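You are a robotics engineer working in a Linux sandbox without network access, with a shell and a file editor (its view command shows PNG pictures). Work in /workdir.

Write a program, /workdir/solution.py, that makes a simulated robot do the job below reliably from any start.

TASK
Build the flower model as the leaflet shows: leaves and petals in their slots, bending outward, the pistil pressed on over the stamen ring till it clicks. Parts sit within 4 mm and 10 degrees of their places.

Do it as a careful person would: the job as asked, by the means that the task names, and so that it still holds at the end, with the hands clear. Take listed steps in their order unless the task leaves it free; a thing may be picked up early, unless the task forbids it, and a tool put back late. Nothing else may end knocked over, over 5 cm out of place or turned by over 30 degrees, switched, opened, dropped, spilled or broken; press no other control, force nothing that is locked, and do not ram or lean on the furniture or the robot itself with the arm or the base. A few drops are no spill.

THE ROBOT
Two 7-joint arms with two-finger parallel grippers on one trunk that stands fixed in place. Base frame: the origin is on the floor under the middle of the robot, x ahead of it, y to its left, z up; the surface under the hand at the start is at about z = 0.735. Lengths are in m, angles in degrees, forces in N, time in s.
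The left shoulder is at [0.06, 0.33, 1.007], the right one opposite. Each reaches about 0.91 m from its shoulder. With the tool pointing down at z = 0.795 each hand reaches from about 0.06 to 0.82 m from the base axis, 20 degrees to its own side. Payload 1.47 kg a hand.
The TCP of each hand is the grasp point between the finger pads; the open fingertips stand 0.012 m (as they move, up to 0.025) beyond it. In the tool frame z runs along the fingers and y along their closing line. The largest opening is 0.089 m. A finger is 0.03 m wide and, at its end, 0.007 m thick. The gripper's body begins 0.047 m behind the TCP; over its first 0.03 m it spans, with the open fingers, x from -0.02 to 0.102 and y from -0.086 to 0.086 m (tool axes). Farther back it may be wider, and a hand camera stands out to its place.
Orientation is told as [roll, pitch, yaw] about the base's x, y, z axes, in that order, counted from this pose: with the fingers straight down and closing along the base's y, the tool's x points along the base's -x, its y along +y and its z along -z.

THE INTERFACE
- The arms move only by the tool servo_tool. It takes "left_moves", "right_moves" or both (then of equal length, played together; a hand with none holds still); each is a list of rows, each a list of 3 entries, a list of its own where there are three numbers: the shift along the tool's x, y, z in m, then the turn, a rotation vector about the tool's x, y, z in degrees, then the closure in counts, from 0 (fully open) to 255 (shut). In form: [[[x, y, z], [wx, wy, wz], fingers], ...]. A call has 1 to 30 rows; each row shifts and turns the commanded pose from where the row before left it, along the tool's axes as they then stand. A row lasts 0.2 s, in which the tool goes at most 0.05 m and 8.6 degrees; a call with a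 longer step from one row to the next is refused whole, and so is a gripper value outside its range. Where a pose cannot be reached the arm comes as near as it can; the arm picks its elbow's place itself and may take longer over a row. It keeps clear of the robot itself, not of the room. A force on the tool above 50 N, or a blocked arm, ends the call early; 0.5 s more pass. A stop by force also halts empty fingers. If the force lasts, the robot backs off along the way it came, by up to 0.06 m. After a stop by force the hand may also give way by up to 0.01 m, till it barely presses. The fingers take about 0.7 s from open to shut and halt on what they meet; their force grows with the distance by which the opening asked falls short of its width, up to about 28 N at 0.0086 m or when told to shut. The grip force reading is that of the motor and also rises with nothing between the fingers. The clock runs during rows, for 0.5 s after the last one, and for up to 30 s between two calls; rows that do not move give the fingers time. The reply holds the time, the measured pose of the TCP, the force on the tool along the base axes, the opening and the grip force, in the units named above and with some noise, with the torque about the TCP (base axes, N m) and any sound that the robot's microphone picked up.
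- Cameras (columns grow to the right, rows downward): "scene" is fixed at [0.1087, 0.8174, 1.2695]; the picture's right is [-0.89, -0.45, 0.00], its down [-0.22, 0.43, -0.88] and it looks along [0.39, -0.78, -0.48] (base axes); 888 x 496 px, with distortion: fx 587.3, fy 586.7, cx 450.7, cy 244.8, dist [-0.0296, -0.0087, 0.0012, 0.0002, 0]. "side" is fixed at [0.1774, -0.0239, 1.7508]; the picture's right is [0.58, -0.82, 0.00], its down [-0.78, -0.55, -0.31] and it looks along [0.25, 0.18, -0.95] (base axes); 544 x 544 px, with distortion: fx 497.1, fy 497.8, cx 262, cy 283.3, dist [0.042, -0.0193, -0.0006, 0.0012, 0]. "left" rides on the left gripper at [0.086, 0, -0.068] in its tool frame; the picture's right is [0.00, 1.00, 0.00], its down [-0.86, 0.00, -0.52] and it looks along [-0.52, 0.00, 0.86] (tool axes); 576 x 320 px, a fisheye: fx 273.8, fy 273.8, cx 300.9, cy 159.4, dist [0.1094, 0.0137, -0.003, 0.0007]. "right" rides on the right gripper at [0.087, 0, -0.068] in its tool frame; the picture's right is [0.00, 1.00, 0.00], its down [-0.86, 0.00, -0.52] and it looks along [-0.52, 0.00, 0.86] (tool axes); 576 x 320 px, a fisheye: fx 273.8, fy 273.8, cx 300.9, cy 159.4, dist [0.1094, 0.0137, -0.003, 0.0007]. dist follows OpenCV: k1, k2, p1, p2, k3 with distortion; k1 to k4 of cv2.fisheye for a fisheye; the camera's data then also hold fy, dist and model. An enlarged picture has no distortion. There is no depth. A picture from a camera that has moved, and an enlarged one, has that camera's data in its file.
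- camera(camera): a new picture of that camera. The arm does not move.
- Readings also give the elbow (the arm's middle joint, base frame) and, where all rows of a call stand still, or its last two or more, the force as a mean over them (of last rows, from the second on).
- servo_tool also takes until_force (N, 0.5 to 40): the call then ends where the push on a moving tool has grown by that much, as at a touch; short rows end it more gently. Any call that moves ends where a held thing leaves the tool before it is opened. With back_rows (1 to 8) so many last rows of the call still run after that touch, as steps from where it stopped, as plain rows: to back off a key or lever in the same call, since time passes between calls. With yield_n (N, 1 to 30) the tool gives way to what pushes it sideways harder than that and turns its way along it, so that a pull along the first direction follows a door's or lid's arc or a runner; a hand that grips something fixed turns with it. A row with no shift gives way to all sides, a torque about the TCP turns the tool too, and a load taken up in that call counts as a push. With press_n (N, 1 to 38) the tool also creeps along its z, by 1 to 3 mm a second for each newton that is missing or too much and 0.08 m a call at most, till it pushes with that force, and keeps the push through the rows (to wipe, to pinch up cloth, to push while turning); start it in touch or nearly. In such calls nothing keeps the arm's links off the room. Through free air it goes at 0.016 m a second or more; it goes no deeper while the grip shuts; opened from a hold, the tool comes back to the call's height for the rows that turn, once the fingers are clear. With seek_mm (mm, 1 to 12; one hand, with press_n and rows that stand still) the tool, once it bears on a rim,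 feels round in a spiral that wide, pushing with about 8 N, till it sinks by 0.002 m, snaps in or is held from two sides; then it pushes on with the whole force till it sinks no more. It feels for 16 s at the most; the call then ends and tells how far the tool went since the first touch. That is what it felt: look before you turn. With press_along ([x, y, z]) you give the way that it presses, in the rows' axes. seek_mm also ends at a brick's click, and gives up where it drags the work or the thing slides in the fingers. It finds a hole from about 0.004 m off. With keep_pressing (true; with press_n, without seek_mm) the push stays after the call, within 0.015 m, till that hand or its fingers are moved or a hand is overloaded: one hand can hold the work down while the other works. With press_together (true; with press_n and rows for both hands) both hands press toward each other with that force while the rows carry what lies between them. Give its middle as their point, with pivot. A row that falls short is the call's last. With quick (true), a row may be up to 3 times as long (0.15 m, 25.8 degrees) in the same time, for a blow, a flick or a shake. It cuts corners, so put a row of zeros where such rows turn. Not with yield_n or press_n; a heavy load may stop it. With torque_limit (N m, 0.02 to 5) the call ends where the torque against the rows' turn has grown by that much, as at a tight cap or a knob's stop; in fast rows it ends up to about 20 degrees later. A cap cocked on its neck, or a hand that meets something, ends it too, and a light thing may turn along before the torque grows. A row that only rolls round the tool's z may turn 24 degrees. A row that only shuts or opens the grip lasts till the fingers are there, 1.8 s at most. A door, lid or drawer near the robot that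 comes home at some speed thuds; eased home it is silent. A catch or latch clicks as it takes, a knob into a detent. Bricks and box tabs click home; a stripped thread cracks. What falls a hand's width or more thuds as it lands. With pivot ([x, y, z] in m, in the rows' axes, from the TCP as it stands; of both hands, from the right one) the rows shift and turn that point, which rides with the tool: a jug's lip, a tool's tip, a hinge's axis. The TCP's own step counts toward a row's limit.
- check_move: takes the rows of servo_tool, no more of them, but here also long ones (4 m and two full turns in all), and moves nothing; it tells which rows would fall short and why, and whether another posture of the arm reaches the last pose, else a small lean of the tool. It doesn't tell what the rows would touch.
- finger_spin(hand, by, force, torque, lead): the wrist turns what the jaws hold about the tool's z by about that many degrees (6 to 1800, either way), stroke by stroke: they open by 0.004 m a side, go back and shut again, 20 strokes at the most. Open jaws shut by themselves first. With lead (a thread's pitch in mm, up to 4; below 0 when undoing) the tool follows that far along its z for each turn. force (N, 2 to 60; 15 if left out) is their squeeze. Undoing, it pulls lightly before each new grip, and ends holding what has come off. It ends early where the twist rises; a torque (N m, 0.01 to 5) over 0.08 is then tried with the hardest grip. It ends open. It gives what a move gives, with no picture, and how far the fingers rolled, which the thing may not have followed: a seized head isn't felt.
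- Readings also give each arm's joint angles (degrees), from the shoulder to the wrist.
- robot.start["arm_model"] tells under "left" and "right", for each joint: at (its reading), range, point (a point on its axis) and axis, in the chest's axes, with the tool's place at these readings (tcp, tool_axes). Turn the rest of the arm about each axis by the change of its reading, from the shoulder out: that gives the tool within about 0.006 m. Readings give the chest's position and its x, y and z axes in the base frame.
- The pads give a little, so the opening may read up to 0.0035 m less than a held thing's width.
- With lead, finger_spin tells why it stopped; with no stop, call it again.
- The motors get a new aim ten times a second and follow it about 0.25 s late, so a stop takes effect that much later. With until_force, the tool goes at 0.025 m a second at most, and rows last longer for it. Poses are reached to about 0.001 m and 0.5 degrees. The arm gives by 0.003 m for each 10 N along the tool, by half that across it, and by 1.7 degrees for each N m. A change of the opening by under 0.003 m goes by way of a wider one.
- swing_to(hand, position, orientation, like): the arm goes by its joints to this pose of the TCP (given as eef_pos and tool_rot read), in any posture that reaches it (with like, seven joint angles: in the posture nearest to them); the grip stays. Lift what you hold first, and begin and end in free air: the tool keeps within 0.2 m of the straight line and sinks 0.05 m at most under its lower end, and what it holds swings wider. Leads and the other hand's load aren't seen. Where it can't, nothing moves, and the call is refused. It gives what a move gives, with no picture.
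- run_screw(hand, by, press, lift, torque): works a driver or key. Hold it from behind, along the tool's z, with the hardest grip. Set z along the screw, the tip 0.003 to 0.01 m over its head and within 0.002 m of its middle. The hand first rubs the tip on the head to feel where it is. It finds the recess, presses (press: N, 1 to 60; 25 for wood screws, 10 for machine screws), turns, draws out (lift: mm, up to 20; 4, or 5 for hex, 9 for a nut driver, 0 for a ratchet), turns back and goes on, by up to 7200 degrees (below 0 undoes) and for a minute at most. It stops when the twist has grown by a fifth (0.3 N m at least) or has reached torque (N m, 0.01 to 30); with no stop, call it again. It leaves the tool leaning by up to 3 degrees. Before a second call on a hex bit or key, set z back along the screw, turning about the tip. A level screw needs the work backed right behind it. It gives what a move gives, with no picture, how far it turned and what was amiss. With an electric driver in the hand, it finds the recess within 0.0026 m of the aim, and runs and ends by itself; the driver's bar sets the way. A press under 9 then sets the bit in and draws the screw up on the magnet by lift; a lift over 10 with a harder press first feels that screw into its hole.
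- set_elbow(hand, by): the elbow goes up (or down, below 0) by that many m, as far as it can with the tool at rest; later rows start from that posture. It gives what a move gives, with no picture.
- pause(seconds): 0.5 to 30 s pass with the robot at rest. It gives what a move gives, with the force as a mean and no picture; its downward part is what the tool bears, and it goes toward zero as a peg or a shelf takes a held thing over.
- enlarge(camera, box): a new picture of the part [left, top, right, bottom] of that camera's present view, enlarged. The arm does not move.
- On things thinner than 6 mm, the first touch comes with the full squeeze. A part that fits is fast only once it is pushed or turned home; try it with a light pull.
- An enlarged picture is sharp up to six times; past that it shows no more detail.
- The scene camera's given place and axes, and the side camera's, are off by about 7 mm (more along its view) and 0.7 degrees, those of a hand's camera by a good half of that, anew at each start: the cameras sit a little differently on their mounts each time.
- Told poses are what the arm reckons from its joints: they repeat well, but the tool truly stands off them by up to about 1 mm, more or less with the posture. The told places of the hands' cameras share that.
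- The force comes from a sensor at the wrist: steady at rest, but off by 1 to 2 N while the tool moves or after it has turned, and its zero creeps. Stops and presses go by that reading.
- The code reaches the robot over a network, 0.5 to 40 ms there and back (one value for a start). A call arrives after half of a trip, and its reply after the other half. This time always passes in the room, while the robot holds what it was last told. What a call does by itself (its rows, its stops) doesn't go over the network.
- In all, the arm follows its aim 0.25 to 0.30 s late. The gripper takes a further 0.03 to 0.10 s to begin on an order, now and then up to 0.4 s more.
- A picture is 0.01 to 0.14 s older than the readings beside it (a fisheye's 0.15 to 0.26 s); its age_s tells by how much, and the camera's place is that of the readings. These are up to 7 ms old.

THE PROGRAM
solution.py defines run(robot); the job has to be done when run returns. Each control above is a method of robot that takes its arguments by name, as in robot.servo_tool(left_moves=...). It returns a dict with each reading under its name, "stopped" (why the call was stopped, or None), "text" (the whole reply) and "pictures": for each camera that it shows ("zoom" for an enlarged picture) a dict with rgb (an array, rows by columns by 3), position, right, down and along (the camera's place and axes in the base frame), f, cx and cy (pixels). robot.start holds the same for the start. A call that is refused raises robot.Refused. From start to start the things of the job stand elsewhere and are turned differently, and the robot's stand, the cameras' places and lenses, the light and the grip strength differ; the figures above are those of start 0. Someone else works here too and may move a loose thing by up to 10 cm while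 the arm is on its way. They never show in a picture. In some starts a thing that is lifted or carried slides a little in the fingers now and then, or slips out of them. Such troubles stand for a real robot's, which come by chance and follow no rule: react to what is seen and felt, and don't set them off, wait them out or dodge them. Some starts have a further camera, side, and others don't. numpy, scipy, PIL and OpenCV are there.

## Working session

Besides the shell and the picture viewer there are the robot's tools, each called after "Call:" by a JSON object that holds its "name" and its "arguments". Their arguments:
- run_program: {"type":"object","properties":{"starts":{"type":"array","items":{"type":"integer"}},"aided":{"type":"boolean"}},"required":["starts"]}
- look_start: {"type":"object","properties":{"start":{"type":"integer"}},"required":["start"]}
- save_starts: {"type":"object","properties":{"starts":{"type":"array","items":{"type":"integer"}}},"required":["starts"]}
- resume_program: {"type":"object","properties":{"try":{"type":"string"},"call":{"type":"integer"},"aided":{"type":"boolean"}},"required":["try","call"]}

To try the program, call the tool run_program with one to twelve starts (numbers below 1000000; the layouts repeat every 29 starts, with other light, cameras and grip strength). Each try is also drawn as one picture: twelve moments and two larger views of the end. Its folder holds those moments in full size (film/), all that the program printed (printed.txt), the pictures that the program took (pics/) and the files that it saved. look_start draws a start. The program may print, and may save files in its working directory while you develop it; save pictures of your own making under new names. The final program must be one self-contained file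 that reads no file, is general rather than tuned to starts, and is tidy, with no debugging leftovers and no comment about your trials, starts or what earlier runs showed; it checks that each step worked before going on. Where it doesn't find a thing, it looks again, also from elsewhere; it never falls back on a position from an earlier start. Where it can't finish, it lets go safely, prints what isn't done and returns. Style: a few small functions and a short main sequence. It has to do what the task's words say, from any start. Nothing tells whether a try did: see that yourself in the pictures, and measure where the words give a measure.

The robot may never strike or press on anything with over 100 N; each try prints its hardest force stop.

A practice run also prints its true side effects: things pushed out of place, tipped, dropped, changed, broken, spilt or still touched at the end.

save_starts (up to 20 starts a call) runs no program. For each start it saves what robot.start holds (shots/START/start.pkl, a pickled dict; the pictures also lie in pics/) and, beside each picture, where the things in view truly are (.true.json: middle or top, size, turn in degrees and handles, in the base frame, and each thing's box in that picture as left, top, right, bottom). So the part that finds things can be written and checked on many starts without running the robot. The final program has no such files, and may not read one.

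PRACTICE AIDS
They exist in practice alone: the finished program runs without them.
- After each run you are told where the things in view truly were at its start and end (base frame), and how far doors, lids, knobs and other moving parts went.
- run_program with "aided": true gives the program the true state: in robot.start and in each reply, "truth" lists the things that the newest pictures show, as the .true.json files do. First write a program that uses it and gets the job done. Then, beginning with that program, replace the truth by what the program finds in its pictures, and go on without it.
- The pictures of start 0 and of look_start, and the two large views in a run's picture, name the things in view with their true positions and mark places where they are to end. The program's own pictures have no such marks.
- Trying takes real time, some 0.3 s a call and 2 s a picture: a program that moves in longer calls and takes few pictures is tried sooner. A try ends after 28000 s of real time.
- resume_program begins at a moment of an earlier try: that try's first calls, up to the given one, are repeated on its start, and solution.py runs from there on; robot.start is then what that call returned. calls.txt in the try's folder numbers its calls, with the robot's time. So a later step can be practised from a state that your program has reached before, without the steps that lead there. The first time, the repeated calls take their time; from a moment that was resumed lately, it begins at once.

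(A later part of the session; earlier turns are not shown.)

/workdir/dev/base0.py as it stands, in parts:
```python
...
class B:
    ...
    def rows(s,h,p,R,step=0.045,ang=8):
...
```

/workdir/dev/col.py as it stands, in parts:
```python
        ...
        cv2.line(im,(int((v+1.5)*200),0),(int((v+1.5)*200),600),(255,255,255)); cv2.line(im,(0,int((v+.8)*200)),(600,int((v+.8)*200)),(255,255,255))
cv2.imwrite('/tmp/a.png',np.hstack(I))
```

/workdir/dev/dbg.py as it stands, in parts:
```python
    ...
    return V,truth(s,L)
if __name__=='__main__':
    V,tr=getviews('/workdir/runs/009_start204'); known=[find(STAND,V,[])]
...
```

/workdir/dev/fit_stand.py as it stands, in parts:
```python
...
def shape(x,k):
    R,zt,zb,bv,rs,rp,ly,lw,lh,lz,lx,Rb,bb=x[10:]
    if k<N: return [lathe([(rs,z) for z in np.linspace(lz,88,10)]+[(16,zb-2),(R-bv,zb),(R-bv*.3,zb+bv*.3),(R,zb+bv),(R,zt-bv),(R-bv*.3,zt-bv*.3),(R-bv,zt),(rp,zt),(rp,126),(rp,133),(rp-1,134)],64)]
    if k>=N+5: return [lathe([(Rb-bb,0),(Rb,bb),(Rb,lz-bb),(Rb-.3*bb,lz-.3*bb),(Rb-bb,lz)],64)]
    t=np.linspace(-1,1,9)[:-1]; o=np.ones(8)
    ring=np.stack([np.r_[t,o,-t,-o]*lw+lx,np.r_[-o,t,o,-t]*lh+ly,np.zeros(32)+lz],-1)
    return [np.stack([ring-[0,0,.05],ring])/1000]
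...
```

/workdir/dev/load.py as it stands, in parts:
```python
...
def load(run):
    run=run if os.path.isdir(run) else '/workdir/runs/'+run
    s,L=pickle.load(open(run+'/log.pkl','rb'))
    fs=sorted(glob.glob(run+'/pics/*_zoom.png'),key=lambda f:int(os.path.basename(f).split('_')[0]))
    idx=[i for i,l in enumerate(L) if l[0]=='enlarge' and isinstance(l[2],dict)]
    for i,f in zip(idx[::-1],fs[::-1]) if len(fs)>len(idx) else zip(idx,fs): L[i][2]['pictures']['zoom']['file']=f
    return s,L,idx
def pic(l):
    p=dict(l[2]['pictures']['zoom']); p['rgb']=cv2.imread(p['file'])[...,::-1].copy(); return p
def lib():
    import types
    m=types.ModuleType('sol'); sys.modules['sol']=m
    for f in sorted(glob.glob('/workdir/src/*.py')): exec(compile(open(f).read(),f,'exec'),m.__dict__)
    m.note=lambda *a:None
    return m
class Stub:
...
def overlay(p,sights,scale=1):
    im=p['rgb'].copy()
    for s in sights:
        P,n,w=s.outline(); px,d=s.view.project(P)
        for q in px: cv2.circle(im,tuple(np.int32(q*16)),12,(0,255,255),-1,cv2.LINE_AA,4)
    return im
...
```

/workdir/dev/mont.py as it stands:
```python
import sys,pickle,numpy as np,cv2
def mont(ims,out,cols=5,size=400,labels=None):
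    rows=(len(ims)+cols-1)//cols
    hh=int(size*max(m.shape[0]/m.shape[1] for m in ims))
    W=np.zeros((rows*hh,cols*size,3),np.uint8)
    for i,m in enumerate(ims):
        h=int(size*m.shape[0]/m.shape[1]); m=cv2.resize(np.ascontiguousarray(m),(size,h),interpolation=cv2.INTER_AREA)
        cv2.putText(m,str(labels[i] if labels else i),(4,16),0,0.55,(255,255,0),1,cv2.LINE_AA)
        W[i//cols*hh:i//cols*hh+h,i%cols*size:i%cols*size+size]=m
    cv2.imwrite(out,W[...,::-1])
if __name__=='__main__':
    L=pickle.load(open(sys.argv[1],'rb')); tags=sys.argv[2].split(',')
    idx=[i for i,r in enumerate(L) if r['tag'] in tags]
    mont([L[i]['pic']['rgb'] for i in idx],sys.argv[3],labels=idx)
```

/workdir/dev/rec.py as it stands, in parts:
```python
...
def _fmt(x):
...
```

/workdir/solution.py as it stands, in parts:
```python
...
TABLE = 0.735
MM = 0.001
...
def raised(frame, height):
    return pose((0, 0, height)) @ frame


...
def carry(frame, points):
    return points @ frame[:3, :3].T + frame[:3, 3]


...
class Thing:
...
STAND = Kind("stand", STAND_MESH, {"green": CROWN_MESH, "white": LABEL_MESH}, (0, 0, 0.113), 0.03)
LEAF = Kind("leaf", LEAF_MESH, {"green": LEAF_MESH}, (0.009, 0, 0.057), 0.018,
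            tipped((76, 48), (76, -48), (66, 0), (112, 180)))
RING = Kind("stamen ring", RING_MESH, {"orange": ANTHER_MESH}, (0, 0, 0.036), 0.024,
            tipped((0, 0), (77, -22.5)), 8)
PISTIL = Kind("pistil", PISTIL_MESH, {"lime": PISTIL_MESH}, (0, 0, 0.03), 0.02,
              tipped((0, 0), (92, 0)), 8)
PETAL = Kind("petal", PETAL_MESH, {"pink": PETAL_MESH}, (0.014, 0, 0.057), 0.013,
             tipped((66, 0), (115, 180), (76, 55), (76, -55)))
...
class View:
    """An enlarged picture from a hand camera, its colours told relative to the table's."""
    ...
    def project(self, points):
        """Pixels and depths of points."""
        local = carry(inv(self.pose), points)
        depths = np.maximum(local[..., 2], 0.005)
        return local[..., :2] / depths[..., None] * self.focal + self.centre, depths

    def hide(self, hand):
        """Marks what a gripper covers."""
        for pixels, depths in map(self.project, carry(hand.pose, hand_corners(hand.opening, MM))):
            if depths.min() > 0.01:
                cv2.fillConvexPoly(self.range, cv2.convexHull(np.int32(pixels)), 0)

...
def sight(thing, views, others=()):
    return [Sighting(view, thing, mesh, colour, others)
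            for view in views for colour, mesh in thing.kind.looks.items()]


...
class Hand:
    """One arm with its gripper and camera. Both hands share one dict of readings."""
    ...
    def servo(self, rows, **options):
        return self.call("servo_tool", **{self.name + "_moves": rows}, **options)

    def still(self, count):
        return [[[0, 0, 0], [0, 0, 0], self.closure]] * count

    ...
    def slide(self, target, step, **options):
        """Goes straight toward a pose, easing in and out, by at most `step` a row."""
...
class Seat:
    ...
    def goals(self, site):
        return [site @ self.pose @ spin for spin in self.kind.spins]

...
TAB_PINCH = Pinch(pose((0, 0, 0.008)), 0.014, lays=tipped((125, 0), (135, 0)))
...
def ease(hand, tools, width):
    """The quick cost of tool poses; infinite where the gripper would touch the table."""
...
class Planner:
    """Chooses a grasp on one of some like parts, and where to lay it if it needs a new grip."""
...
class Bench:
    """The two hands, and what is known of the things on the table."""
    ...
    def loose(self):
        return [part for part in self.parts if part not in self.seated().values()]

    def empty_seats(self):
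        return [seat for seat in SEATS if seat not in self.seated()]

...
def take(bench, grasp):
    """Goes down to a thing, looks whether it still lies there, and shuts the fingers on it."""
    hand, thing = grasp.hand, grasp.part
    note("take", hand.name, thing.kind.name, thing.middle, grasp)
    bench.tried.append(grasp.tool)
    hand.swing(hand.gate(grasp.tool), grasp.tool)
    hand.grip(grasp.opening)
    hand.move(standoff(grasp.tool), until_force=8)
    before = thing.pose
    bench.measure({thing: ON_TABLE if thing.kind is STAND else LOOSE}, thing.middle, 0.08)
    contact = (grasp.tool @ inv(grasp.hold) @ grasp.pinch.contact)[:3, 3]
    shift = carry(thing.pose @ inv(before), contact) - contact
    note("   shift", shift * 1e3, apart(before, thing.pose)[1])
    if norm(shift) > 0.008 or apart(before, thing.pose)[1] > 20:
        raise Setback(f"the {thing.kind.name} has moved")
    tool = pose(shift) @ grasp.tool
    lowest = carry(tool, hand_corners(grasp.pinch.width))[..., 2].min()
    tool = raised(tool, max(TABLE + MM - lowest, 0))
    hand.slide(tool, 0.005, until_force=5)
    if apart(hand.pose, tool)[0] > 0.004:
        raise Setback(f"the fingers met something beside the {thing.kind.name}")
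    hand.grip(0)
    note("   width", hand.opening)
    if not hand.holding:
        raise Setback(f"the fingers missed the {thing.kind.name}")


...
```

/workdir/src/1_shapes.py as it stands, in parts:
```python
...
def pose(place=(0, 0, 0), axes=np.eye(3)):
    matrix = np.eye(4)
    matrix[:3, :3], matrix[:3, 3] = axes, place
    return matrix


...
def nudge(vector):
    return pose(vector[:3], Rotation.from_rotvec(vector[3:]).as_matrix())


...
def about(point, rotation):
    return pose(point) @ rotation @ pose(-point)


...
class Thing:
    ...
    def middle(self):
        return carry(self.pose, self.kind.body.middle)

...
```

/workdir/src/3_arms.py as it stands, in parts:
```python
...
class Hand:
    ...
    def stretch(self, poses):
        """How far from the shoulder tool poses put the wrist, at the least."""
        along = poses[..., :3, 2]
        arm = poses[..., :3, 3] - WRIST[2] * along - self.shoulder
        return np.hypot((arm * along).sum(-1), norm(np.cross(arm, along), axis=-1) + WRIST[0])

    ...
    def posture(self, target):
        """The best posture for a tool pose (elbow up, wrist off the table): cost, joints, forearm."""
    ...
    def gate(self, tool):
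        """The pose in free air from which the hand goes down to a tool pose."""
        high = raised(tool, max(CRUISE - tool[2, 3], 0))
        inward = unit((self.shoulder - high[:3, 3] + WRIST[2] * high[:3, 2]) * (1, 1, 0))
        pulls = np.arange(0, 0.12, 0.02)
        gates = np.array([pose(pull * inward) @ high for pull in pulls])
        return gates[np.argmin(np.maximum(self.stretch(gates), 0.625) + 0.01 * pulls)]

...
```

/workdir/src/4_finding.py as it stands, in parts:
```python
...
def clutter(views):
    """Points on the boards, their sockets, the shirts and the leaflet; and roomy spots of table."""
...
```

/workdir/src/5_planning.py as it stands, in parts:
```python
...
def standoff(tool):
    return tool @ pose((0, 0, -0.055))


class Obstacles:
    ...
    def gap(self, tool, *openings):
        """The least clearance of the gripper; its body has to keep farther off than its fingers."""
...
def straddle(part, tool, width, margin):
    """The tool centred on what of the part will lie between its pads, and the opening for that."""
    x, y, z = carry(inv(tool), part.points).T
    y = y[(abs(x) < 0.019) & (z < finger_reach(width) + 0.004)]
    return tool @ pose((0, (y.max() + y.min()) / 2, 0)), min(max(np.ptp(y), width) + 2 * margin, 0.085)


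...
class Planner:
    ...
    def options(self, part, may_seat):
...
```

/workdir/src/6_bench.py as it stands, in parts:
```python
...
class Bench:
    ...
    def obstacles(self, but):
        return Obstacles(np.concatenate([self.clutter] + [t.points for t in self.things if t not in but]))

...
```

```bash
cd /workdir/dev; cat > fp.py <<'EOF'
import sys,pickle,cv2,numpy as np,glob
def get(run):
    return pickle.load(open(sorted(glob.glob('/workdir/runs/*'+run))[-1]+'/states.pkl','rb'))
if __name__=='__main__':
    ims=[]
    for a in sys.argv[1:]:
        if a[0]!='f': P=get(a)[1]; continue
        im=cv2.imdecode(P[int(a[1:])],1); cv2.putText(im,a,(5,20),0,.7,(0,0,255),2); ims.append(im)
    W=max(2310,max(i.shape[1] for i in ims)) if len(ims)>2 else max(i.shape[1] for i in ims); rows=[[]]
    for im in ims:
        if sum(i.shape[1] for i in rows[-1])+im.shape[1]>W: rows.append([])
        rows[-1].append(im)
    out=[]
    for r in rows:
        h=max(i.shape[0] for i in r); r=np.hstack([np.pad(i,((0,h-i.shape[0]),(0,0),(0,0))) for i in r]); out.append(np.pad(r,((0,0),(0,W-r.shape[1]),(0,0))))
    out=np.vstack(out); k=min(1,1700/W); cv2.imwrite('/tmp/a.png',cv2.resize(out,None,fx=k,fy=k,interpolation=cv2.INTER_AREA))
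EOF
awk -F'[[ ]' '$2>=228 && $2<=258' ../runs/010_start242/notes.txt | grep "take\|follow\|width" | cut -c1-220;  awk -F'[[ ]' '$2>=70 && $2<=92' ../runs/010_start242/notes.txt | grep "take\|follow\|width" | cut -c1-220
cat > sw2.py <<'EOF'
from load import *
S=lib(); globals().update({k:v for k,v in S.__dict__.items() if k[0]!='_'})
def fk(s,n,q):
    m=s['arm_model'][n]; T=np.eye(4)
    for p,a,at,v in zip(m['point'],m['axis'],m['at'],q): T=T@about(np.array(p),nudge(np.r_[0,0,0,np.array(a)*np.radians(v-at)]))
    return pose(s['chest position'])@T@pose(m['tcp'],np.array(m['tool_axes']).T)
if __name__=='__main__':
  R=[]
  for run in sys.argv[1:]:
    s,L,idx=load(run); rd=dict(s); t0=0
    for i,(n,k,o,t) in enumerate(L):
        if n=='swing_to':
            q0=np.array(rd[k['hand']+'_joint angles']); q1=np.array(k['like'] if isinstance(o,str) else o[k['hand']+'_joint angles'])
            P=np.array([fk(s,k['hand'],q0+u*(q1-q0)) for u in np.linspace(0,1,15)]); z=P[:,2,3]; c=(P@[.11,0,-.068,1])[:,2]
            R.append((isinstance(o,str),min(z[0],z[-1])-z.min(),min(c[0],c[-1],z[0],z[-1])-c.min(),t-t0,abs(q1-k['like']).max(),*q0[4:],*q1[4:],abs(q1-q0).max()))
        if not isinstance(o,str): rd.update(o)
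        t0=t
  R=np.array(R); ok=R[R[:,0]==0]; print(len(ok)); print(ok[np.argsort(-ok[:,1])[:5]]); print(ok[np.argsort(-abs(ok[:,7]-ok[:,10]))[:12]])
EOF
python sw2.py ../runs/010_*
```

```text
[228 433.0] follow [('leaf', [522.6, -4.9, 793.5], ['34/36', '32/33', '45/46', '43/45'])] f26
[228 433.0] take left leaf [0.4063, 0.2931, 0.7391] w=0.008 way=(35, 0, 0, 5) tilt=64 open=0.042 direct=True
[233 455.7] follow [('leaf', [406.8, 292.2, 741.6], ['54/55', '53/53'])] f27
[235 461.6]    width 0.006
[241 474.2] follow [('leaf', [378.8, -2.6, 1017.8], ['29/29', '0/0'])] f28
[244 483.2] follow [('leaf', [380.0, 0.6, 819.9], ['20/24', '13/15']), ('stand', [451.2, -5.5, 802.5], ['74/85', '40/40', '83/85', '39/39'])] f29
[248 487.7] follow [('leaf', [383.2, -2.6, 813.0], ['27/29', '12/14']), ('stand', [451.2, -5.7, 802.7], ['68/86', '41/41', '76/77', '39/39'])] f30
[252 491.6] follow [('leaf', [382.2, -3.7, 817.4], ['25/26', '11/15']), ('stand', [451.2, -5.6, 802.8], ['68/86', '42/42', '74/77', '36/36'])] f31
[256 495.7] follow [('leaf', [382.5, -6.6, 810.5], ['21/26', '8/13']), ('stand', [451.2, -5.5, 802.9], ['66/85', '42/42', '75/77', '35/35'])] f32
[72 130.3] take left leaf [0.573, 0.2325, 0.7478] w=0.008 way=(65, 180, 7, 5) tilt=39 open=0.034 direct=True
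[77 150.6] follow [('leaf', [573.2, 233.3, 745.5], ['46/52', '38/52'])] f4
[79 156.4]    width 0.006
[85 167.6] follow [('leaf', [521.6, -9.2, 1019.3], ['8/9', '22/22'])] f5
[88 176.6] follow [('leaf', [521.1, -5.4, 819.0], ['7/8', '30/30']), ('stand', [450.9, -5.5, 802.6], ['39/39', '2/2', '86/89', '40/40'])] f6
[92 181.8] follow [('leaf', [520.8, -4.7, 805.8], ['7/8', '28/30']), ('stand', [451.2, -5.7, 802.7], ['47/47', '8/8', '79/85', '40/40'])] f7
528
[[   0.      0.09    0.01    2.5    53.43  -51.5   102.5   130.7     5.1    12.3   126.9    90.2 ]
 [   0.      0.07    0.      2.9    25.7   -33.3    82.1   112.     71.9    75.5    93.7   105.2 ]
 [   0.      0.07    0.07    5.6    21.22    4.    132.4  -132.3   -40.4    99.5    -7.2   125.1 ]
 [   0.      0.07   -0.02    3.7    19.16    7.8   124.1  -132.     -6.1    77.3   -84.5    57.4 ]
 [   0.      0.07    0.06    5.2    33.18  -38.7    96.9     1.5    31.4   112.8  -135.6   137.1 ]]
[[   0.      0.     -0.07    9.1    49.14   19.3    93.2    68.4     0.5    79.1  -173.1   241.5 ]
 [   0.      0.     -0.07    5.3    39.56    0.4    79.2  -173.      0.8    85.7    61.    234.  ]
 [   0.      0.02   -0.02    5.5    32.46  -18.1    94.9   134.4    10.5    80.7   -94.9   229.3 ]
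 [   0.      0.     -0.04   14.     51.7    18.3    92.7    68.1    29.    120.2  -151.2   219.3 ]
 [   0.      0.     -0.07    7.6    41.48   24.7    93.8    68.3    -9.     79.4  -145.6   213.9 ]
 [   0.      0.02    0.      5.2    51.85   38.5     4.8    74.5    31.9   104.7  -138.8   213.3 ]
 [   0.      0.01   -0.02   10.5    38.38   19.5    93.5    68.     25.3   117.5  -143.6   211.6 ]
 [   0.      0.01   -0.03   13.5    40.96   25.2    98.2    63.9    27.4   117.1  -145.2   209.1 ]
 [   0.      0.04   -0.02    4.8    38.5     1.6    67.7   -52.3    21.2    80.8   156.    208.3 ]
 [   0.      0.     -0.06    9.7    46.12   19.7    93.4    68.     43.1   101.9  -139.3   207.3 ]
 [   0.      0.01   -0.02    4.8    13.6     5.3    93.2    78.9    29.2   102.2  -124.7   203.6 ]
 [   0.      0.     -0.07    8.8    25.1    25.1    94.3    68.      4.5   113.2  -134.8   202.8 ]]
```

```bash
cd /workdir/dev; python fp.py start242 f5 f6 f28 f29 f30 f32; cat > sw3.py <<'EOF'
from sw2 import *
R=[]
for run in sys.argv[1:]:
    s,L,idx=load(run); rd=dict(s); t0=0
    for i,(n,k,o,t) in enumerate(L):
        if n=='swing_to' and not isinstance(o,str): R.append((k['hand'][0],np.int32(k['like']),np.int32(o[k['hand']+'_joint angles']),np.array(o[k['hand']+'_elbow']),round(t-t0,1)))
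        t0=t
for r in R[:40:4]: print(*r)
print(np.percentile([r[-1] for r in R],[10,50,90,100]))
EOF
python sw3.py ../runs/010_start242
```

```text
l [ 20 -38   1 116  -7  70  24] [ 19 -38   2 116  -6  70  23] [-0.07  0.38  1.27] 4.2
r [ 18  33   6  85   1  59 108] [ 19  31   6  62   1  85 109] [ 0.24 -0.26  1.23] 6.3
r [-26 -18  -1 114  25  94  68] [-25 -17  -1 114  25  94  68] [ 0.02 -0.31  1.3 ] 1.6
l [-24 -17  -2 114  25  94  68] [-24 -18  -3 114  25  94  68] [0.02 0.32 1.3 ] 2.4
l [ 20 -38   1 116  -7  70  24] [ 19 -38   2 116  -6  70  23] [-0.07  0.38  1.27] 2.7
l [ 15  59   4  69  40  25 112] [  9  42  11  56  15  52 137] [0.29 0.28 1.19] 6.9
l [-24 -17  -2 114  25  94  68] [-24 -17  -3 114  25  94  68] [0.02 0.32 1.3 ] 1.6
r [ 20 -38   1 116  -7  70  24] [ 19 -38   2 116  -6  70  23] [-0.07 -0.37  1.27] 1.6
l [ -33   58   34   88    0   99 -148] [ -44   39   52   78   12  126 -132] [0.24 0.45 1.21] 1.9
l [-24 -17  -2 114  25  94  68] [-24 -18  -3 114  25  94  68] [0.02 0.32 1.3 ] 1.7
[ 1.6   2.5   8.88 16.1 ]
```

View /tmp/a.png

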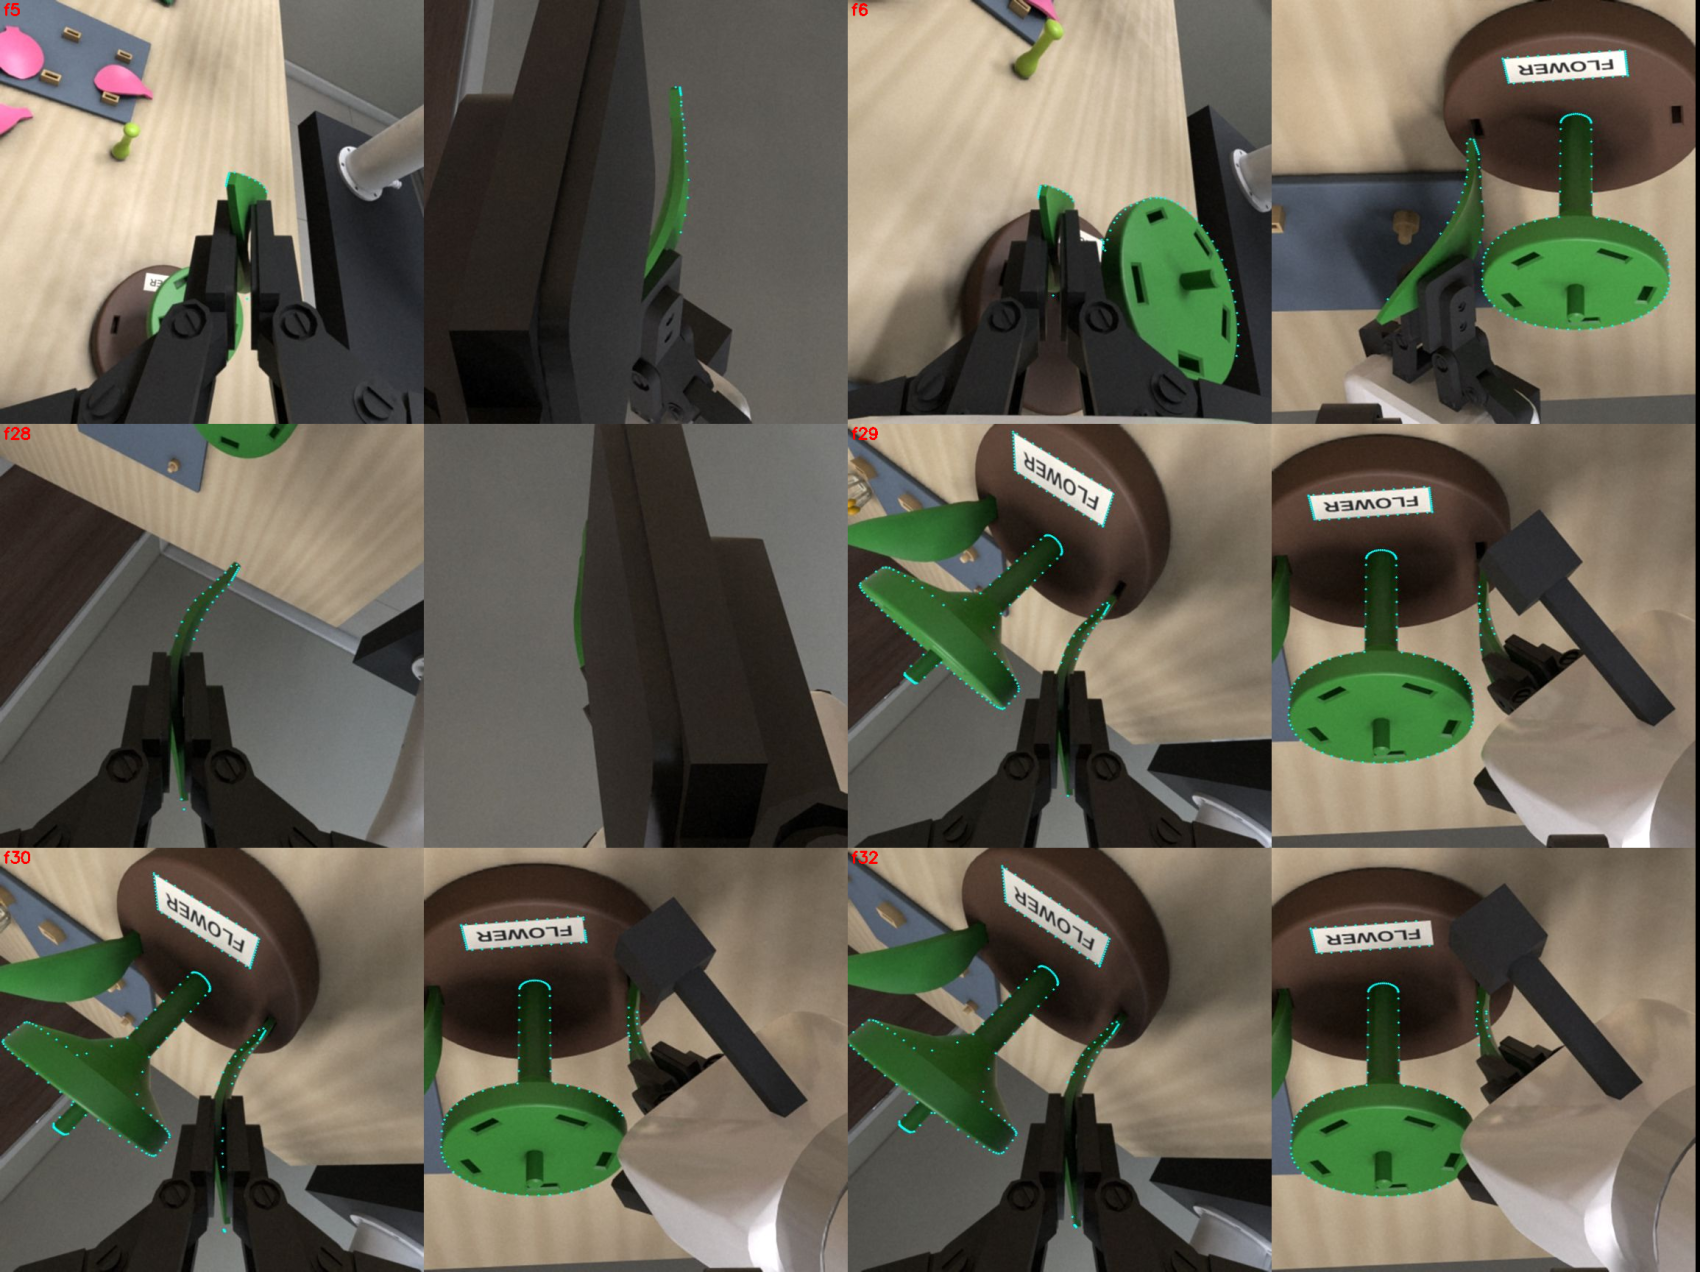

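```bash
cd /workdir/dev; cat > st.py <<'EOF'
from load import *
S=lib(); exec(open('/workdir/dev/rec.py').read(),S.__dict__); globals().update({k:v for k,v in S.__dict__.items() if k[0]!='_'})
K={k.name:k for k in(STAND,LEAF,RING,PISTIL,PETAL)}
def rundir(r): return sorted(glob.glob('/workdir/runs/*'+r))[-1]
def bench(run,k):
    run=rundir(run); s,L,idx=load(run); st=pickle.load(open(run+'/states.pkl','rb'))[0][k]
    b=Bench(Stub(s)); T=[Thing(K[n],p) for n,p in st['things']]; b.stand,b.parts,b.clutter,b.roomy,b.clicked,b.tried=T[0],T[1:],st['clutter'],st['roomy'],st['clicked'],st['tried']
    for h,m in zip(b.hands,st['mounts']): h.mount.pose=m
    b.L=L; b.call=st['call']; return b
def views_at(b,calls):
    V=[]
    for i in calls:
        for l in b.L[:i]:
            if isinstance(l[2],dict): b.hands[0].readings.update(l[2])
        v=View(pic(b.L[i]),b.hands[b.L[i][1]['camera']=='right']); v.p=pic(b.L[i]); V.append(v)
        for h in b.hands: v.hide(h)
    return V
def tr(p):
    u=p.pose[2,:3]; return np.degrees(np.arccos(u[2])).round(),np.degrees(np.arctan2(u[1],-u[0])).round(),round((p.foot-TABLE)*1e3,1)
EOF
cat > t1.py <<'EOF'
from st import *
for run,k in(('start238',-1),('start232',-2),('start232',3)):
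    b=bench(run,k)
    for p in b.loose():
        if p.kind is LEAF:
            print(run,p.middle,tr(p),'tab z',carry(p.pose,np.array([0,0,.008]))[2]-TABLE)
            pl=Planner(b,[p],[q.goals(b.stand.pose)[0] for q in b.empty_seats() if q.kind is LEAF],[b.stand.pose[:3,3]])
            for h in b.hands:
                e=ease(h,p.pose@TAB_PINCH.holds,.014); d=pl.detour[h,TAB_PINCH]; lean=np.repeat(np.arange(-175,180,10),12)
                print(h.name,set(lean[e<99].tolist()),set(lean[d<99].tolist()),((e+d)<99).sum())
b=bench('start238',-1); I=[i for i in range(b.call-14,b.call) if b.L[i][0]=='enlarge']; V=views_at(b,I[:4]); p=[p for p in b.loose() if p.kind is LEAF][0]
ims=[]
for v in V[2:]:
    c=np.int32(v.project(p.middle)[0]); ims.append(cv2.resize(overlay(v.p,sight(p,[v]))[c[1]-60:c[1]+60,c[0]-60:c[0]+60],(400,400)))
mont(ims,'/tmp/a.png',2,400)
EOF
OMP_NUM_THREADS=1 python t1.py
cat > t_ins.py <<'EOF'


def run(robot):
    rd=dict(robot.start); print([k for k in rd][:30])
    robot.start['arm_model']={n:dict(point=[[.06,.33*s,0]],range=[[-175,175]]*7) for n,s in(('left',1),('right',-1))}; robot.start['chest position']=[0,0,1.007]
    robot.start['pictures']={n:dict(rgb=np.ones((320,576,3))) for n in('left','right')}
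    h=Hand(robot,'left',rd); h.closure=255; h.servo(h.still(2))
    tool=pose((-.0002,.0003,-.0236))@h.pose
    tool=TOOL
    def F(): return np.array(rd['left_contact_force'])
    def trial(dx,dy,mode):
        T=pose((dx*MM,dy*MM,0))@tool
        h.slide(raised(h.pose,max(0,T[2,3]+.014-h.pose[2,3])),.003); h.slide(raised(T,.014),.003); f0=F(); down=(h.pose[:3,:3].T@(0,0,-1)).tolist()
        if mode=='press':
            h.slide(raised(T,-MM),.001,until_force=3); a=(h.pose-T)[2,3]*1e3
            r=h.servo(h.still(6),press_n=4,press_along=down) if a>3 else None
        else: h.slide(raised(T,-MM),.001,until_force=mode); a=0
        print(mode,dx,dy,round(a,1),np.round((h.pose-tool)[:3,3]*1e3,1),np.round(F()-f0,1))
    for dy in (1.2,.8,.4,0,1.6,2,2.4): trial(0,dy,3)
    for dx in (-1.2,-.8,-.4,.4,.8,1.2): trial(dx,1.2,3)
    for dx,dy in ((0,0),(0,2.4),(-1.2,1.2),(1.4,1.2)): trial(dx,dy,'press')
    for dx,dy in ((0,0),(0,2.4),(-1.2,1.2),(1.4,1.2)): trial(dx,dy,8)
EOF
python - <<'EOF'
from st import *
s,L,idx=load(rundir('start242')); rd=dict(s); h=Hand(Stub(s),'left',rd)
for l in L[:89]:
    if isinstance(l[2],dict): rd.update(l[2])
print(L[88][0],L[88][1].get('until_force'))
open('t_ins2.py','w').write(open('t_ins.py').read().replace('TOOL','np.array(%s)'%raised(h.pose,-.015).tolist()))
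EOF
cd ..; cat src/[1-3]*.py dev/t_ins2.py > solution.py; sed -n 86,92p runs/010_start242/calls.txt | cut -c1-120
```

```text
start238 [ 0.36 -0.27  0.76] (np.float64(114.0), np.float64(179.0), np.float64(1.4)) tab z 0.01910256863200277
left set() {-95, -125, -155, 165, -85, -115, -145, 175, -175, -75, -105, -135, -165, -65} 0
right {65, 165, 135, 105, 75, 45, 175, 145, 115, 85, 55, 155, 125, 95} {-95, -125, -155, 165, -85, -115, -145, 175, -175, -75, -105, -135, -165, -65} 6
start232 [ 1.05 -0.01  0.77] (np.float64(95.0), np.float64(-160.0), np.float64(6.7)) tab z 0.017510192665451507
left set() {-95, -125, -155, 165, -85, -115, -145, 175, -175, -75, -105, -135, -165, -65} 0
right set() {-95, -125, -155, 165, -85, -115, -145, 175, -175, -75, -105, -135, -165, -65} 0
start232 [ 1.06 -0.02  0.74] (np.float64(54.0), np.float64(-77.0), np.float64(-20.5)) tab z -0.010008671813751646
left set() {-95, -125, -155, 165, -85, -115, -145, 175, -175, -75, -105, -135, -165, -65} 0
right set() {-95, -125, -155, 165, -85, -115, -145, 175, -175, -75, -105, -135, -165, -65} 0
servo_tool 4
86 176.7 s enlarge
87 178.8 s servo_tool
88 181.8 s servo_tool
89 181.8 s enlarge
90 181.8 s enlarge
91 184.5 s servo_tool
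92 185.6 s servo_tool
```

View /tmp/a.png

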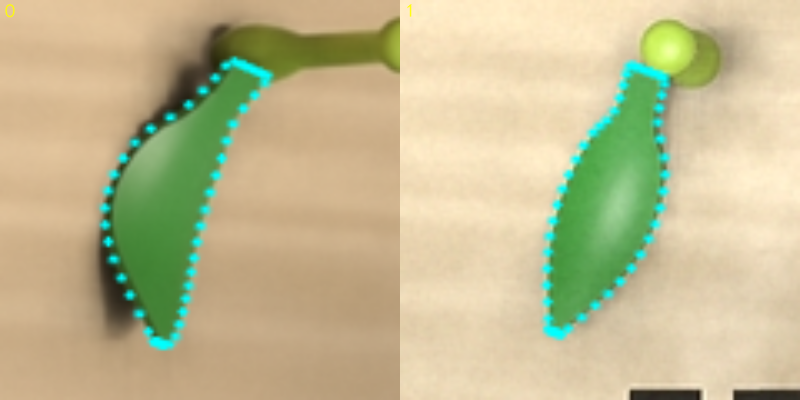

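Call:
{"name": "resume_program", "arguments": {"try": "010_start242", "call": 87}}

```text
start 242: the program ran to its end; ended at 312 s after 68 calls; force stops 0; side effects: flower leaf is still touched; picture: runs/011_start242/film.png
truly, at the start (base frame, m): flower stand middle [0.627, -0.066, 0.802], turned -25.0 degrees; green leaf middle [0.795, 0.063, 0.74], turned -2.0 degrees; green leaf middle [0.575, 0.233, 0.745], turned 178.0 degrees; stamen ring middle [0.779, 0.139, 0.756], turned 50.0 degrees; pink petal middle [0.679, -0.199, 0.737], turned 49.0 degrees; pink petal middle [0.757, -0.159, 0.737], turned 123.0 degrees; pink petal middle [0.693, -0.31, 0.745], turned 117.0 degrees; pink petal middle [0.555, -0.321, 0.741], turned 14.0 degrees; pink petal middle [0.743, -0.484, 0.737], turned -98.0 degrees; pistil middle [0.537, -0.212, 0.768], turned -147.0 degrees; leaf board middle [0.633, 0.132, 0.747], turned -94.0 degrees
truly, at the end (base frame, m): flower stand middle [0.453, -0.003, 0.802], turned 3.0 degrees; green leaf middle [0.795, 0.063, 0.74], turned -2.0 degrees; green leaf middle [0.522, -0.002, 0.795], turned 0.0 degrees; stamen ring middle [0.779, 0.139, 0.756], turned 50.0 degrees; pink petal middle [0.679, -0.199, 0.737], turned 49.0 degrees; pink petal middle [0.757, -0.159, 0.737], turned 123.0 degrees; pink petal middle [0.693, -0.31, 0.745], turned 117.0 degrees; pink petal middle [0.555, -0.321, 0.741], turned 14.0 degrees; pink petal middle [0.743, -0.484, 0.737], turned -98.0 degrees; pistil middle [0.537, -0.212, 0.768], turned -147.0 degrees; leaf board middle [0.633, 0.132, 0.747], turned -94.0 degrees; petal board middle [0.645, -0.35, 0.745], turned -90.0 degrees; flower leaflet middle [0.953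, -0.037, 0.868], turned -89.0 degrees
['stopped', 'text', 'clock', 'left_eef_pos', 'left_tool_rot', 'left_contact_force', 'left_mean force', 'left_torque', 'left_gripper_width', 'left_gripper_force', 'left_joint angles', 'left_elbow', 'right_eef_pos', 'right_tool_rot', 'right_contact_force', 'right_mean force', 'right_torque', 'right_gripper_width', 'right_gripper_force', 'right_joint angles', 'right_elbow', "left joints allow a turn about the tool's z of", 'chest position', 'chest axes', 'pictures', 'arm_model']
3 0 1.2 0 [-0.2  1.3 10.7] [ 0.3 -0.3  0.8]
3 0 0.8 0 [ 0.  -0.6  9.4] [ 0.6 -0.4  0.5]
3 0 0.4 0 [ 0.2 -0.5  9.1] [ 0.6 -0.7  0.3]
3 0 0 0 [ 0.9 -0.9  3. ] [ 1.1 -1.2  0.3]
3 0 1.6 0 [ 0.3  1.5 11.1] [-0.4  0.1  0.7]
3 0 2 0 [-0.3  2.2 11.1] [-0.2  0.   0.5]
3 0 2.4 0 [ 0.4  2.6 11. ] [-0.2  0.   1. ]
3 -1.2 1.2 0 [-1.3  1.1 10.7] [-0.3 -0.2  0.4]
3 -0.8 1.2 0 [-1.1  1.1 10.7] [-0.1 -0.6  0. ]
3 -0.4 1.2 0 [-0.2  2.2 10.8] [0.  0.  0.6]
3 0.4 1.2 0 [ 0.9  1.9 10.9] [ 0.  -0.1  1.1]
3 0.8 1.2 0 [ 0.9  0.9 10.1] [ 0.2 -0.3  0.5]
3 1.2 1.2 0 [ 0.9 -0.3  8.7] [ 0.1 -0.5  0.5]
press 0 0 9.0 [ 0.2 -0.8  4.9] [ 1.2 -2.3  1.2]
press 0 2.4 10.1 [0.2 1.3 8.8] [ 0.7 -2.2  3.6]
press -1.2 1.2 9.3 [-0.3  1.1  9. ] [ 1.6 -0.8  3.7]
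press 1.4 1.2 8.9 [1.  0.6 3. ] [-1.3 -2.   1. ]
8 0 0 0 [ 0.4  0.1 -1. ] [-0.3  0.1  2.1]
8 0 2.4 0 [ 0.1  1.4 -0.8] [ 1.3 -2.   1.1]
8 -1.2 1.2 0 [-0.4  1.3 11. ] [-0.2  0.1  1.6]
8 1.4 1.2 0 [ 2.4  2.1 -0.6] [1.6 2.  2. ]
```

```bash
cd /workdir/runs; awk -F'[[ ]' '$2>=690' 010_start240/notes.txt | grep "take\|seat [0-9]\|left to go\|sits\|SETB" | python -c "
import sys,re
for l in sys.stdin:
    l=re.sub(r'(-?\d+\.\d\d)\d+',r'\1',l.strip()); l=re.sub(r'^\[(\d+) [\d.]+\] +',r'\1 ',l)
    if 'left to' in l: print('   ',l.split(']')[0].split(',')[-1],end=' ')
    else: print(l[:120])
"
```

```text
703 take right petal [0.62, -0.17, 0.73] w=0.05 way=(-25, 180, 7, 10) tilt=42 open=0.06 direct=True
716 seat 4 in hand [0.0, 2.1] gap 0.00
     0.55 723 sits [0.18, -0.75, 0.62] [-0.21, 0.50]
740 take right petal [0.75, -0.17, 0.73] w=0.05 way=(-25, 180, 7, 5) tilt=45 open=0.06 direct=True
753 seat 6 in hand [0.0, 6.8] gap 0.00
     0.86 760 sits [0.8, 2.6, 0.8] [-0.0, -1.8]
777 take right petal [0.67, -0.09, 0.73] w=0.05 way=(-45, 0, 7, 5) tilt=17 open=0.06 direct=True
790 seat 5 in hand [0.0, 5.5] gap -0.00
     0.92 797 sits [0.29, -1.24, 0.51] [-0.38, 0.61]
814 take right petal [0.69, -0.39, 0.73] w=0.05 way=(-45, 0, 7, 5) tilt=22 open=0.06 direct=True
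825 SETBACK swing_to was refused: it found no way there; nothing moved
843 take right petal [0.61, -0.37, 0.74] w=0.05 way=(-45, 0, 7, 5) tilt=23 open=0.06 direct=True
859 SETBACK swing_to was refused: it found no way there; nothing moved
873 take left petal [0.55, -0.11, 0.73] w=0.05 way=(-45, 0, 7, 5) tilt=22 open=0.06 direct=True
886 seat 8 in hand [0.0, 4.4] gap -0.00
     1.05 893 sits [0.26, 0.35, 1.06] [0.20, -0.67]
910 take right petal [0.60, 0.04, 0.73] w=0.05 way=(-65, 0, 0, 10) tilt=1 open=0.06 direct=False
939 take left petal [0.55, -0.11, 0.73] w=0.05 way=(-55, 0, 7, 5) tilt=13 open=0.06 direct=True
952 seat 7 in hand [0.0, 7.6] gap -0.00
958 SETBACK the petal sits badly in the fingers
972 take left petal [0.59, 0.01, 0.73] w=0.05 way=(-55, 0, 7, 5) tilt=12 open=0.06 direct=True
985 seat 7 in hand [0.0, 3.2] gap -0.00
     1.7 992 sits [3.3, -1.4, 3.3] [-3.2, -0.5]
     1.22 1000 sits [2.9, -1.4, 3.4] [-2.9, -0.2]
     0.80 1008 sits [1.9, -0.6, 3.0] [-1.20, -0.30]
     11.6 1016 sits [1.5, -0.6, 12.5] [-2.5, 0.3]
     11.3 1024 sits [0.5, 0.0, 11.8] [-0.76, -0.11]
     1.5 1032 sits [2.7, -1.8, 3.2] [-1.9, -0.3]
1041 SETBACK the petal does not go in
1055 take left petal [0.40, 0.28, 0.73] w=0.05 way=(-65, 180, 0, 10) tilt=4 open=0.06 direct=False
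1084 take left petal [0.59, 0.01, 0.73] w=0.05 way=(-55, 0, 7, 5) tilt=12 open=0.06 direct=True
1097 seat 7 in hand [0.00, 1.36] gap -0.00
     12.2 1104 sits [0.4, 0.5, 12.1] [-0.40, -0.90]
     1.8 1112 sits [3.0, -1.5, 3.1] [-2.4, -0.2]
     1.05 1120 sits [2.5, -1.1, 3.1] [-1.26, -0.45]
     13.6 1128 sits [-1.5, -0.5, 14.0] [0.45, 0.05]
     14.0 1136 sits [0.4, 1.1, 14.4] [-0.28, -0.16]
     1.7 1144 sits [3.3, -1.5, 3.3] [-2.7, -0.6]
1153 SETBACK the petal does not go in
1167 take left petal [0.40, 0.28, 0.73] w=0.05 way=(-55, 0, 7, 5) tilt=11 open=0.06 direct=True
1180 seat 7 in hand [0.0, 1.7] gap -0.00
     11.6 1187 sits [1.5, -0.6, 12.3] [-1.42, -0.41]
     1.9 1195 sits [3.3, -1.7, 3.5] [-2.5, 0.0]
     1.33 1203 sits [1.8, -0.3, 2.7] [-0.55, -0.35]
```

```bash
cd /workdir/dev; cat > t2.py <<'EOF'
from st import *
SC=pickle.load(open('scenes.pkl','rb')); ims=[]
for n in (210,212,214,204):
    run='/workdir/runs/009_start%d'%n; s,L,idx=load(run); b=Bench(Stub(s)); T=[Thing(K[a],p) for a,p in pickle.load(open('/tmp/stuck%d.pkl'%n,'rb'))]
    b.stand,b.parts,b.clutter,b.roomy,b.clicked=T[0],T[1:],*SC[run][1:],True; b.L=L
    M=pickle.load(open('mounts2.pkl','rb'))
    for h in b.hands: h.mount.pose=M[run][h.name]
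    p=[q for q in b.loose() if q.kind is b.empty_seats()[0].kind][0]; print(n,p.middle,tr(p),p.pose[:3,2])
    pl=Planner(b,[p],[b.empty_seats()[0].goals(b.stand.pose)[0]],[b.stand.pose[:3,3]]); O=list(pl.options(p,True)); ob=b.obstacles([p]); G=[]
    for c,g in O:
        t,o=straddle(p,g.tool,g.pinch.width,.0035); G.append((round(min(ob.gap(f,g.pinch.width,o) for f in(t,standoff(t),raised(t,.04)))*1e3,1),round(c,1),S._fmt(g)[:40],round(g.hand.stretch(g.hand.gate(t)),3),round(g.hand.posture(t)[0],1)))
    print(len(O)); [print('  ',*g) for g in sorted(G,reverse=True)[:3]]
    V=views_at(b,[i for i in idx if L[i][1]['tag']=='small']); v=min(V[6:] if p.middle[1]<0 else V[:6],key=lambda v:abs(v.project(p.middle)[0]-288).max()); im=v.p['rgb'].copy(); c=np.int32(v.project(p.middle)[0])
    im=cv2.resize(cv2.getRectSubPix(im,(200,200),tuple(c.astype(float))),(500,500),interpolation=cv2.INTER_CUBIC)
    for q in b.clutter[(abs(b.clutter[:,2]-TABLE-.02)<.004)]: cv2.circle(im,tuple(np.int32((v.project(q)[0]-c+100)*2.5).tolist()),1,(255,0,0),-1)
    ims.append(im)
mont(ims,'/tmp/a.png',4,500)
EOF
OMP_NUM_THREADS=1 python t2.py
```

```text
210 [ 0.69 -0.08  0.74] (np.float64(67.0), np.float64(-21.0), np.float64(-1.5)) [ 0.62 -0.68  0.39]
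0
212 [ 0.85 -0.02  0.74] (np.float64(66.0), np.float64(-0.0), np.float64(-0.9)) [0.73 0.55 0.41]
12
   1.1 7.3 w=0.051 way=(-135, 0, 7, 5) tilt=69 open 0.605 0.2
   -0.2 7.1 w=0.051 way=(-125, 0, 7, 5) tilt=59 open 0.621 0.1
   -1.9 6.9 w=0.051 way=(-135, 0, 7, 10) tilt=69 ope 0.609 0.2
214 [ 0.63 -0.38  0.74] (np.float64(72.0), np.float64(23.0), np.float64(-1.6)) [ 0.54 -0.78  0.32]
0Traceback (most recent call last):
  File "/workdir/dev/t2.py", line 4, in <module>
    run='/workdir/runs/009_start%d'%n; s,L,idx=load(run); b=Bench(Stub(s)); T=[Thing(K[a],p) for a,p in pickle.load(open('/tmp/stuck%d.pkl'%n,'rb'))]
                                                                                                                    ~~~~^^^^^^^^^^^^^^^^^^^^^^^^^^^
FileNotFoundError: [Errno 2] No such file or directory: '/tmp/stuck204.pkl'
```

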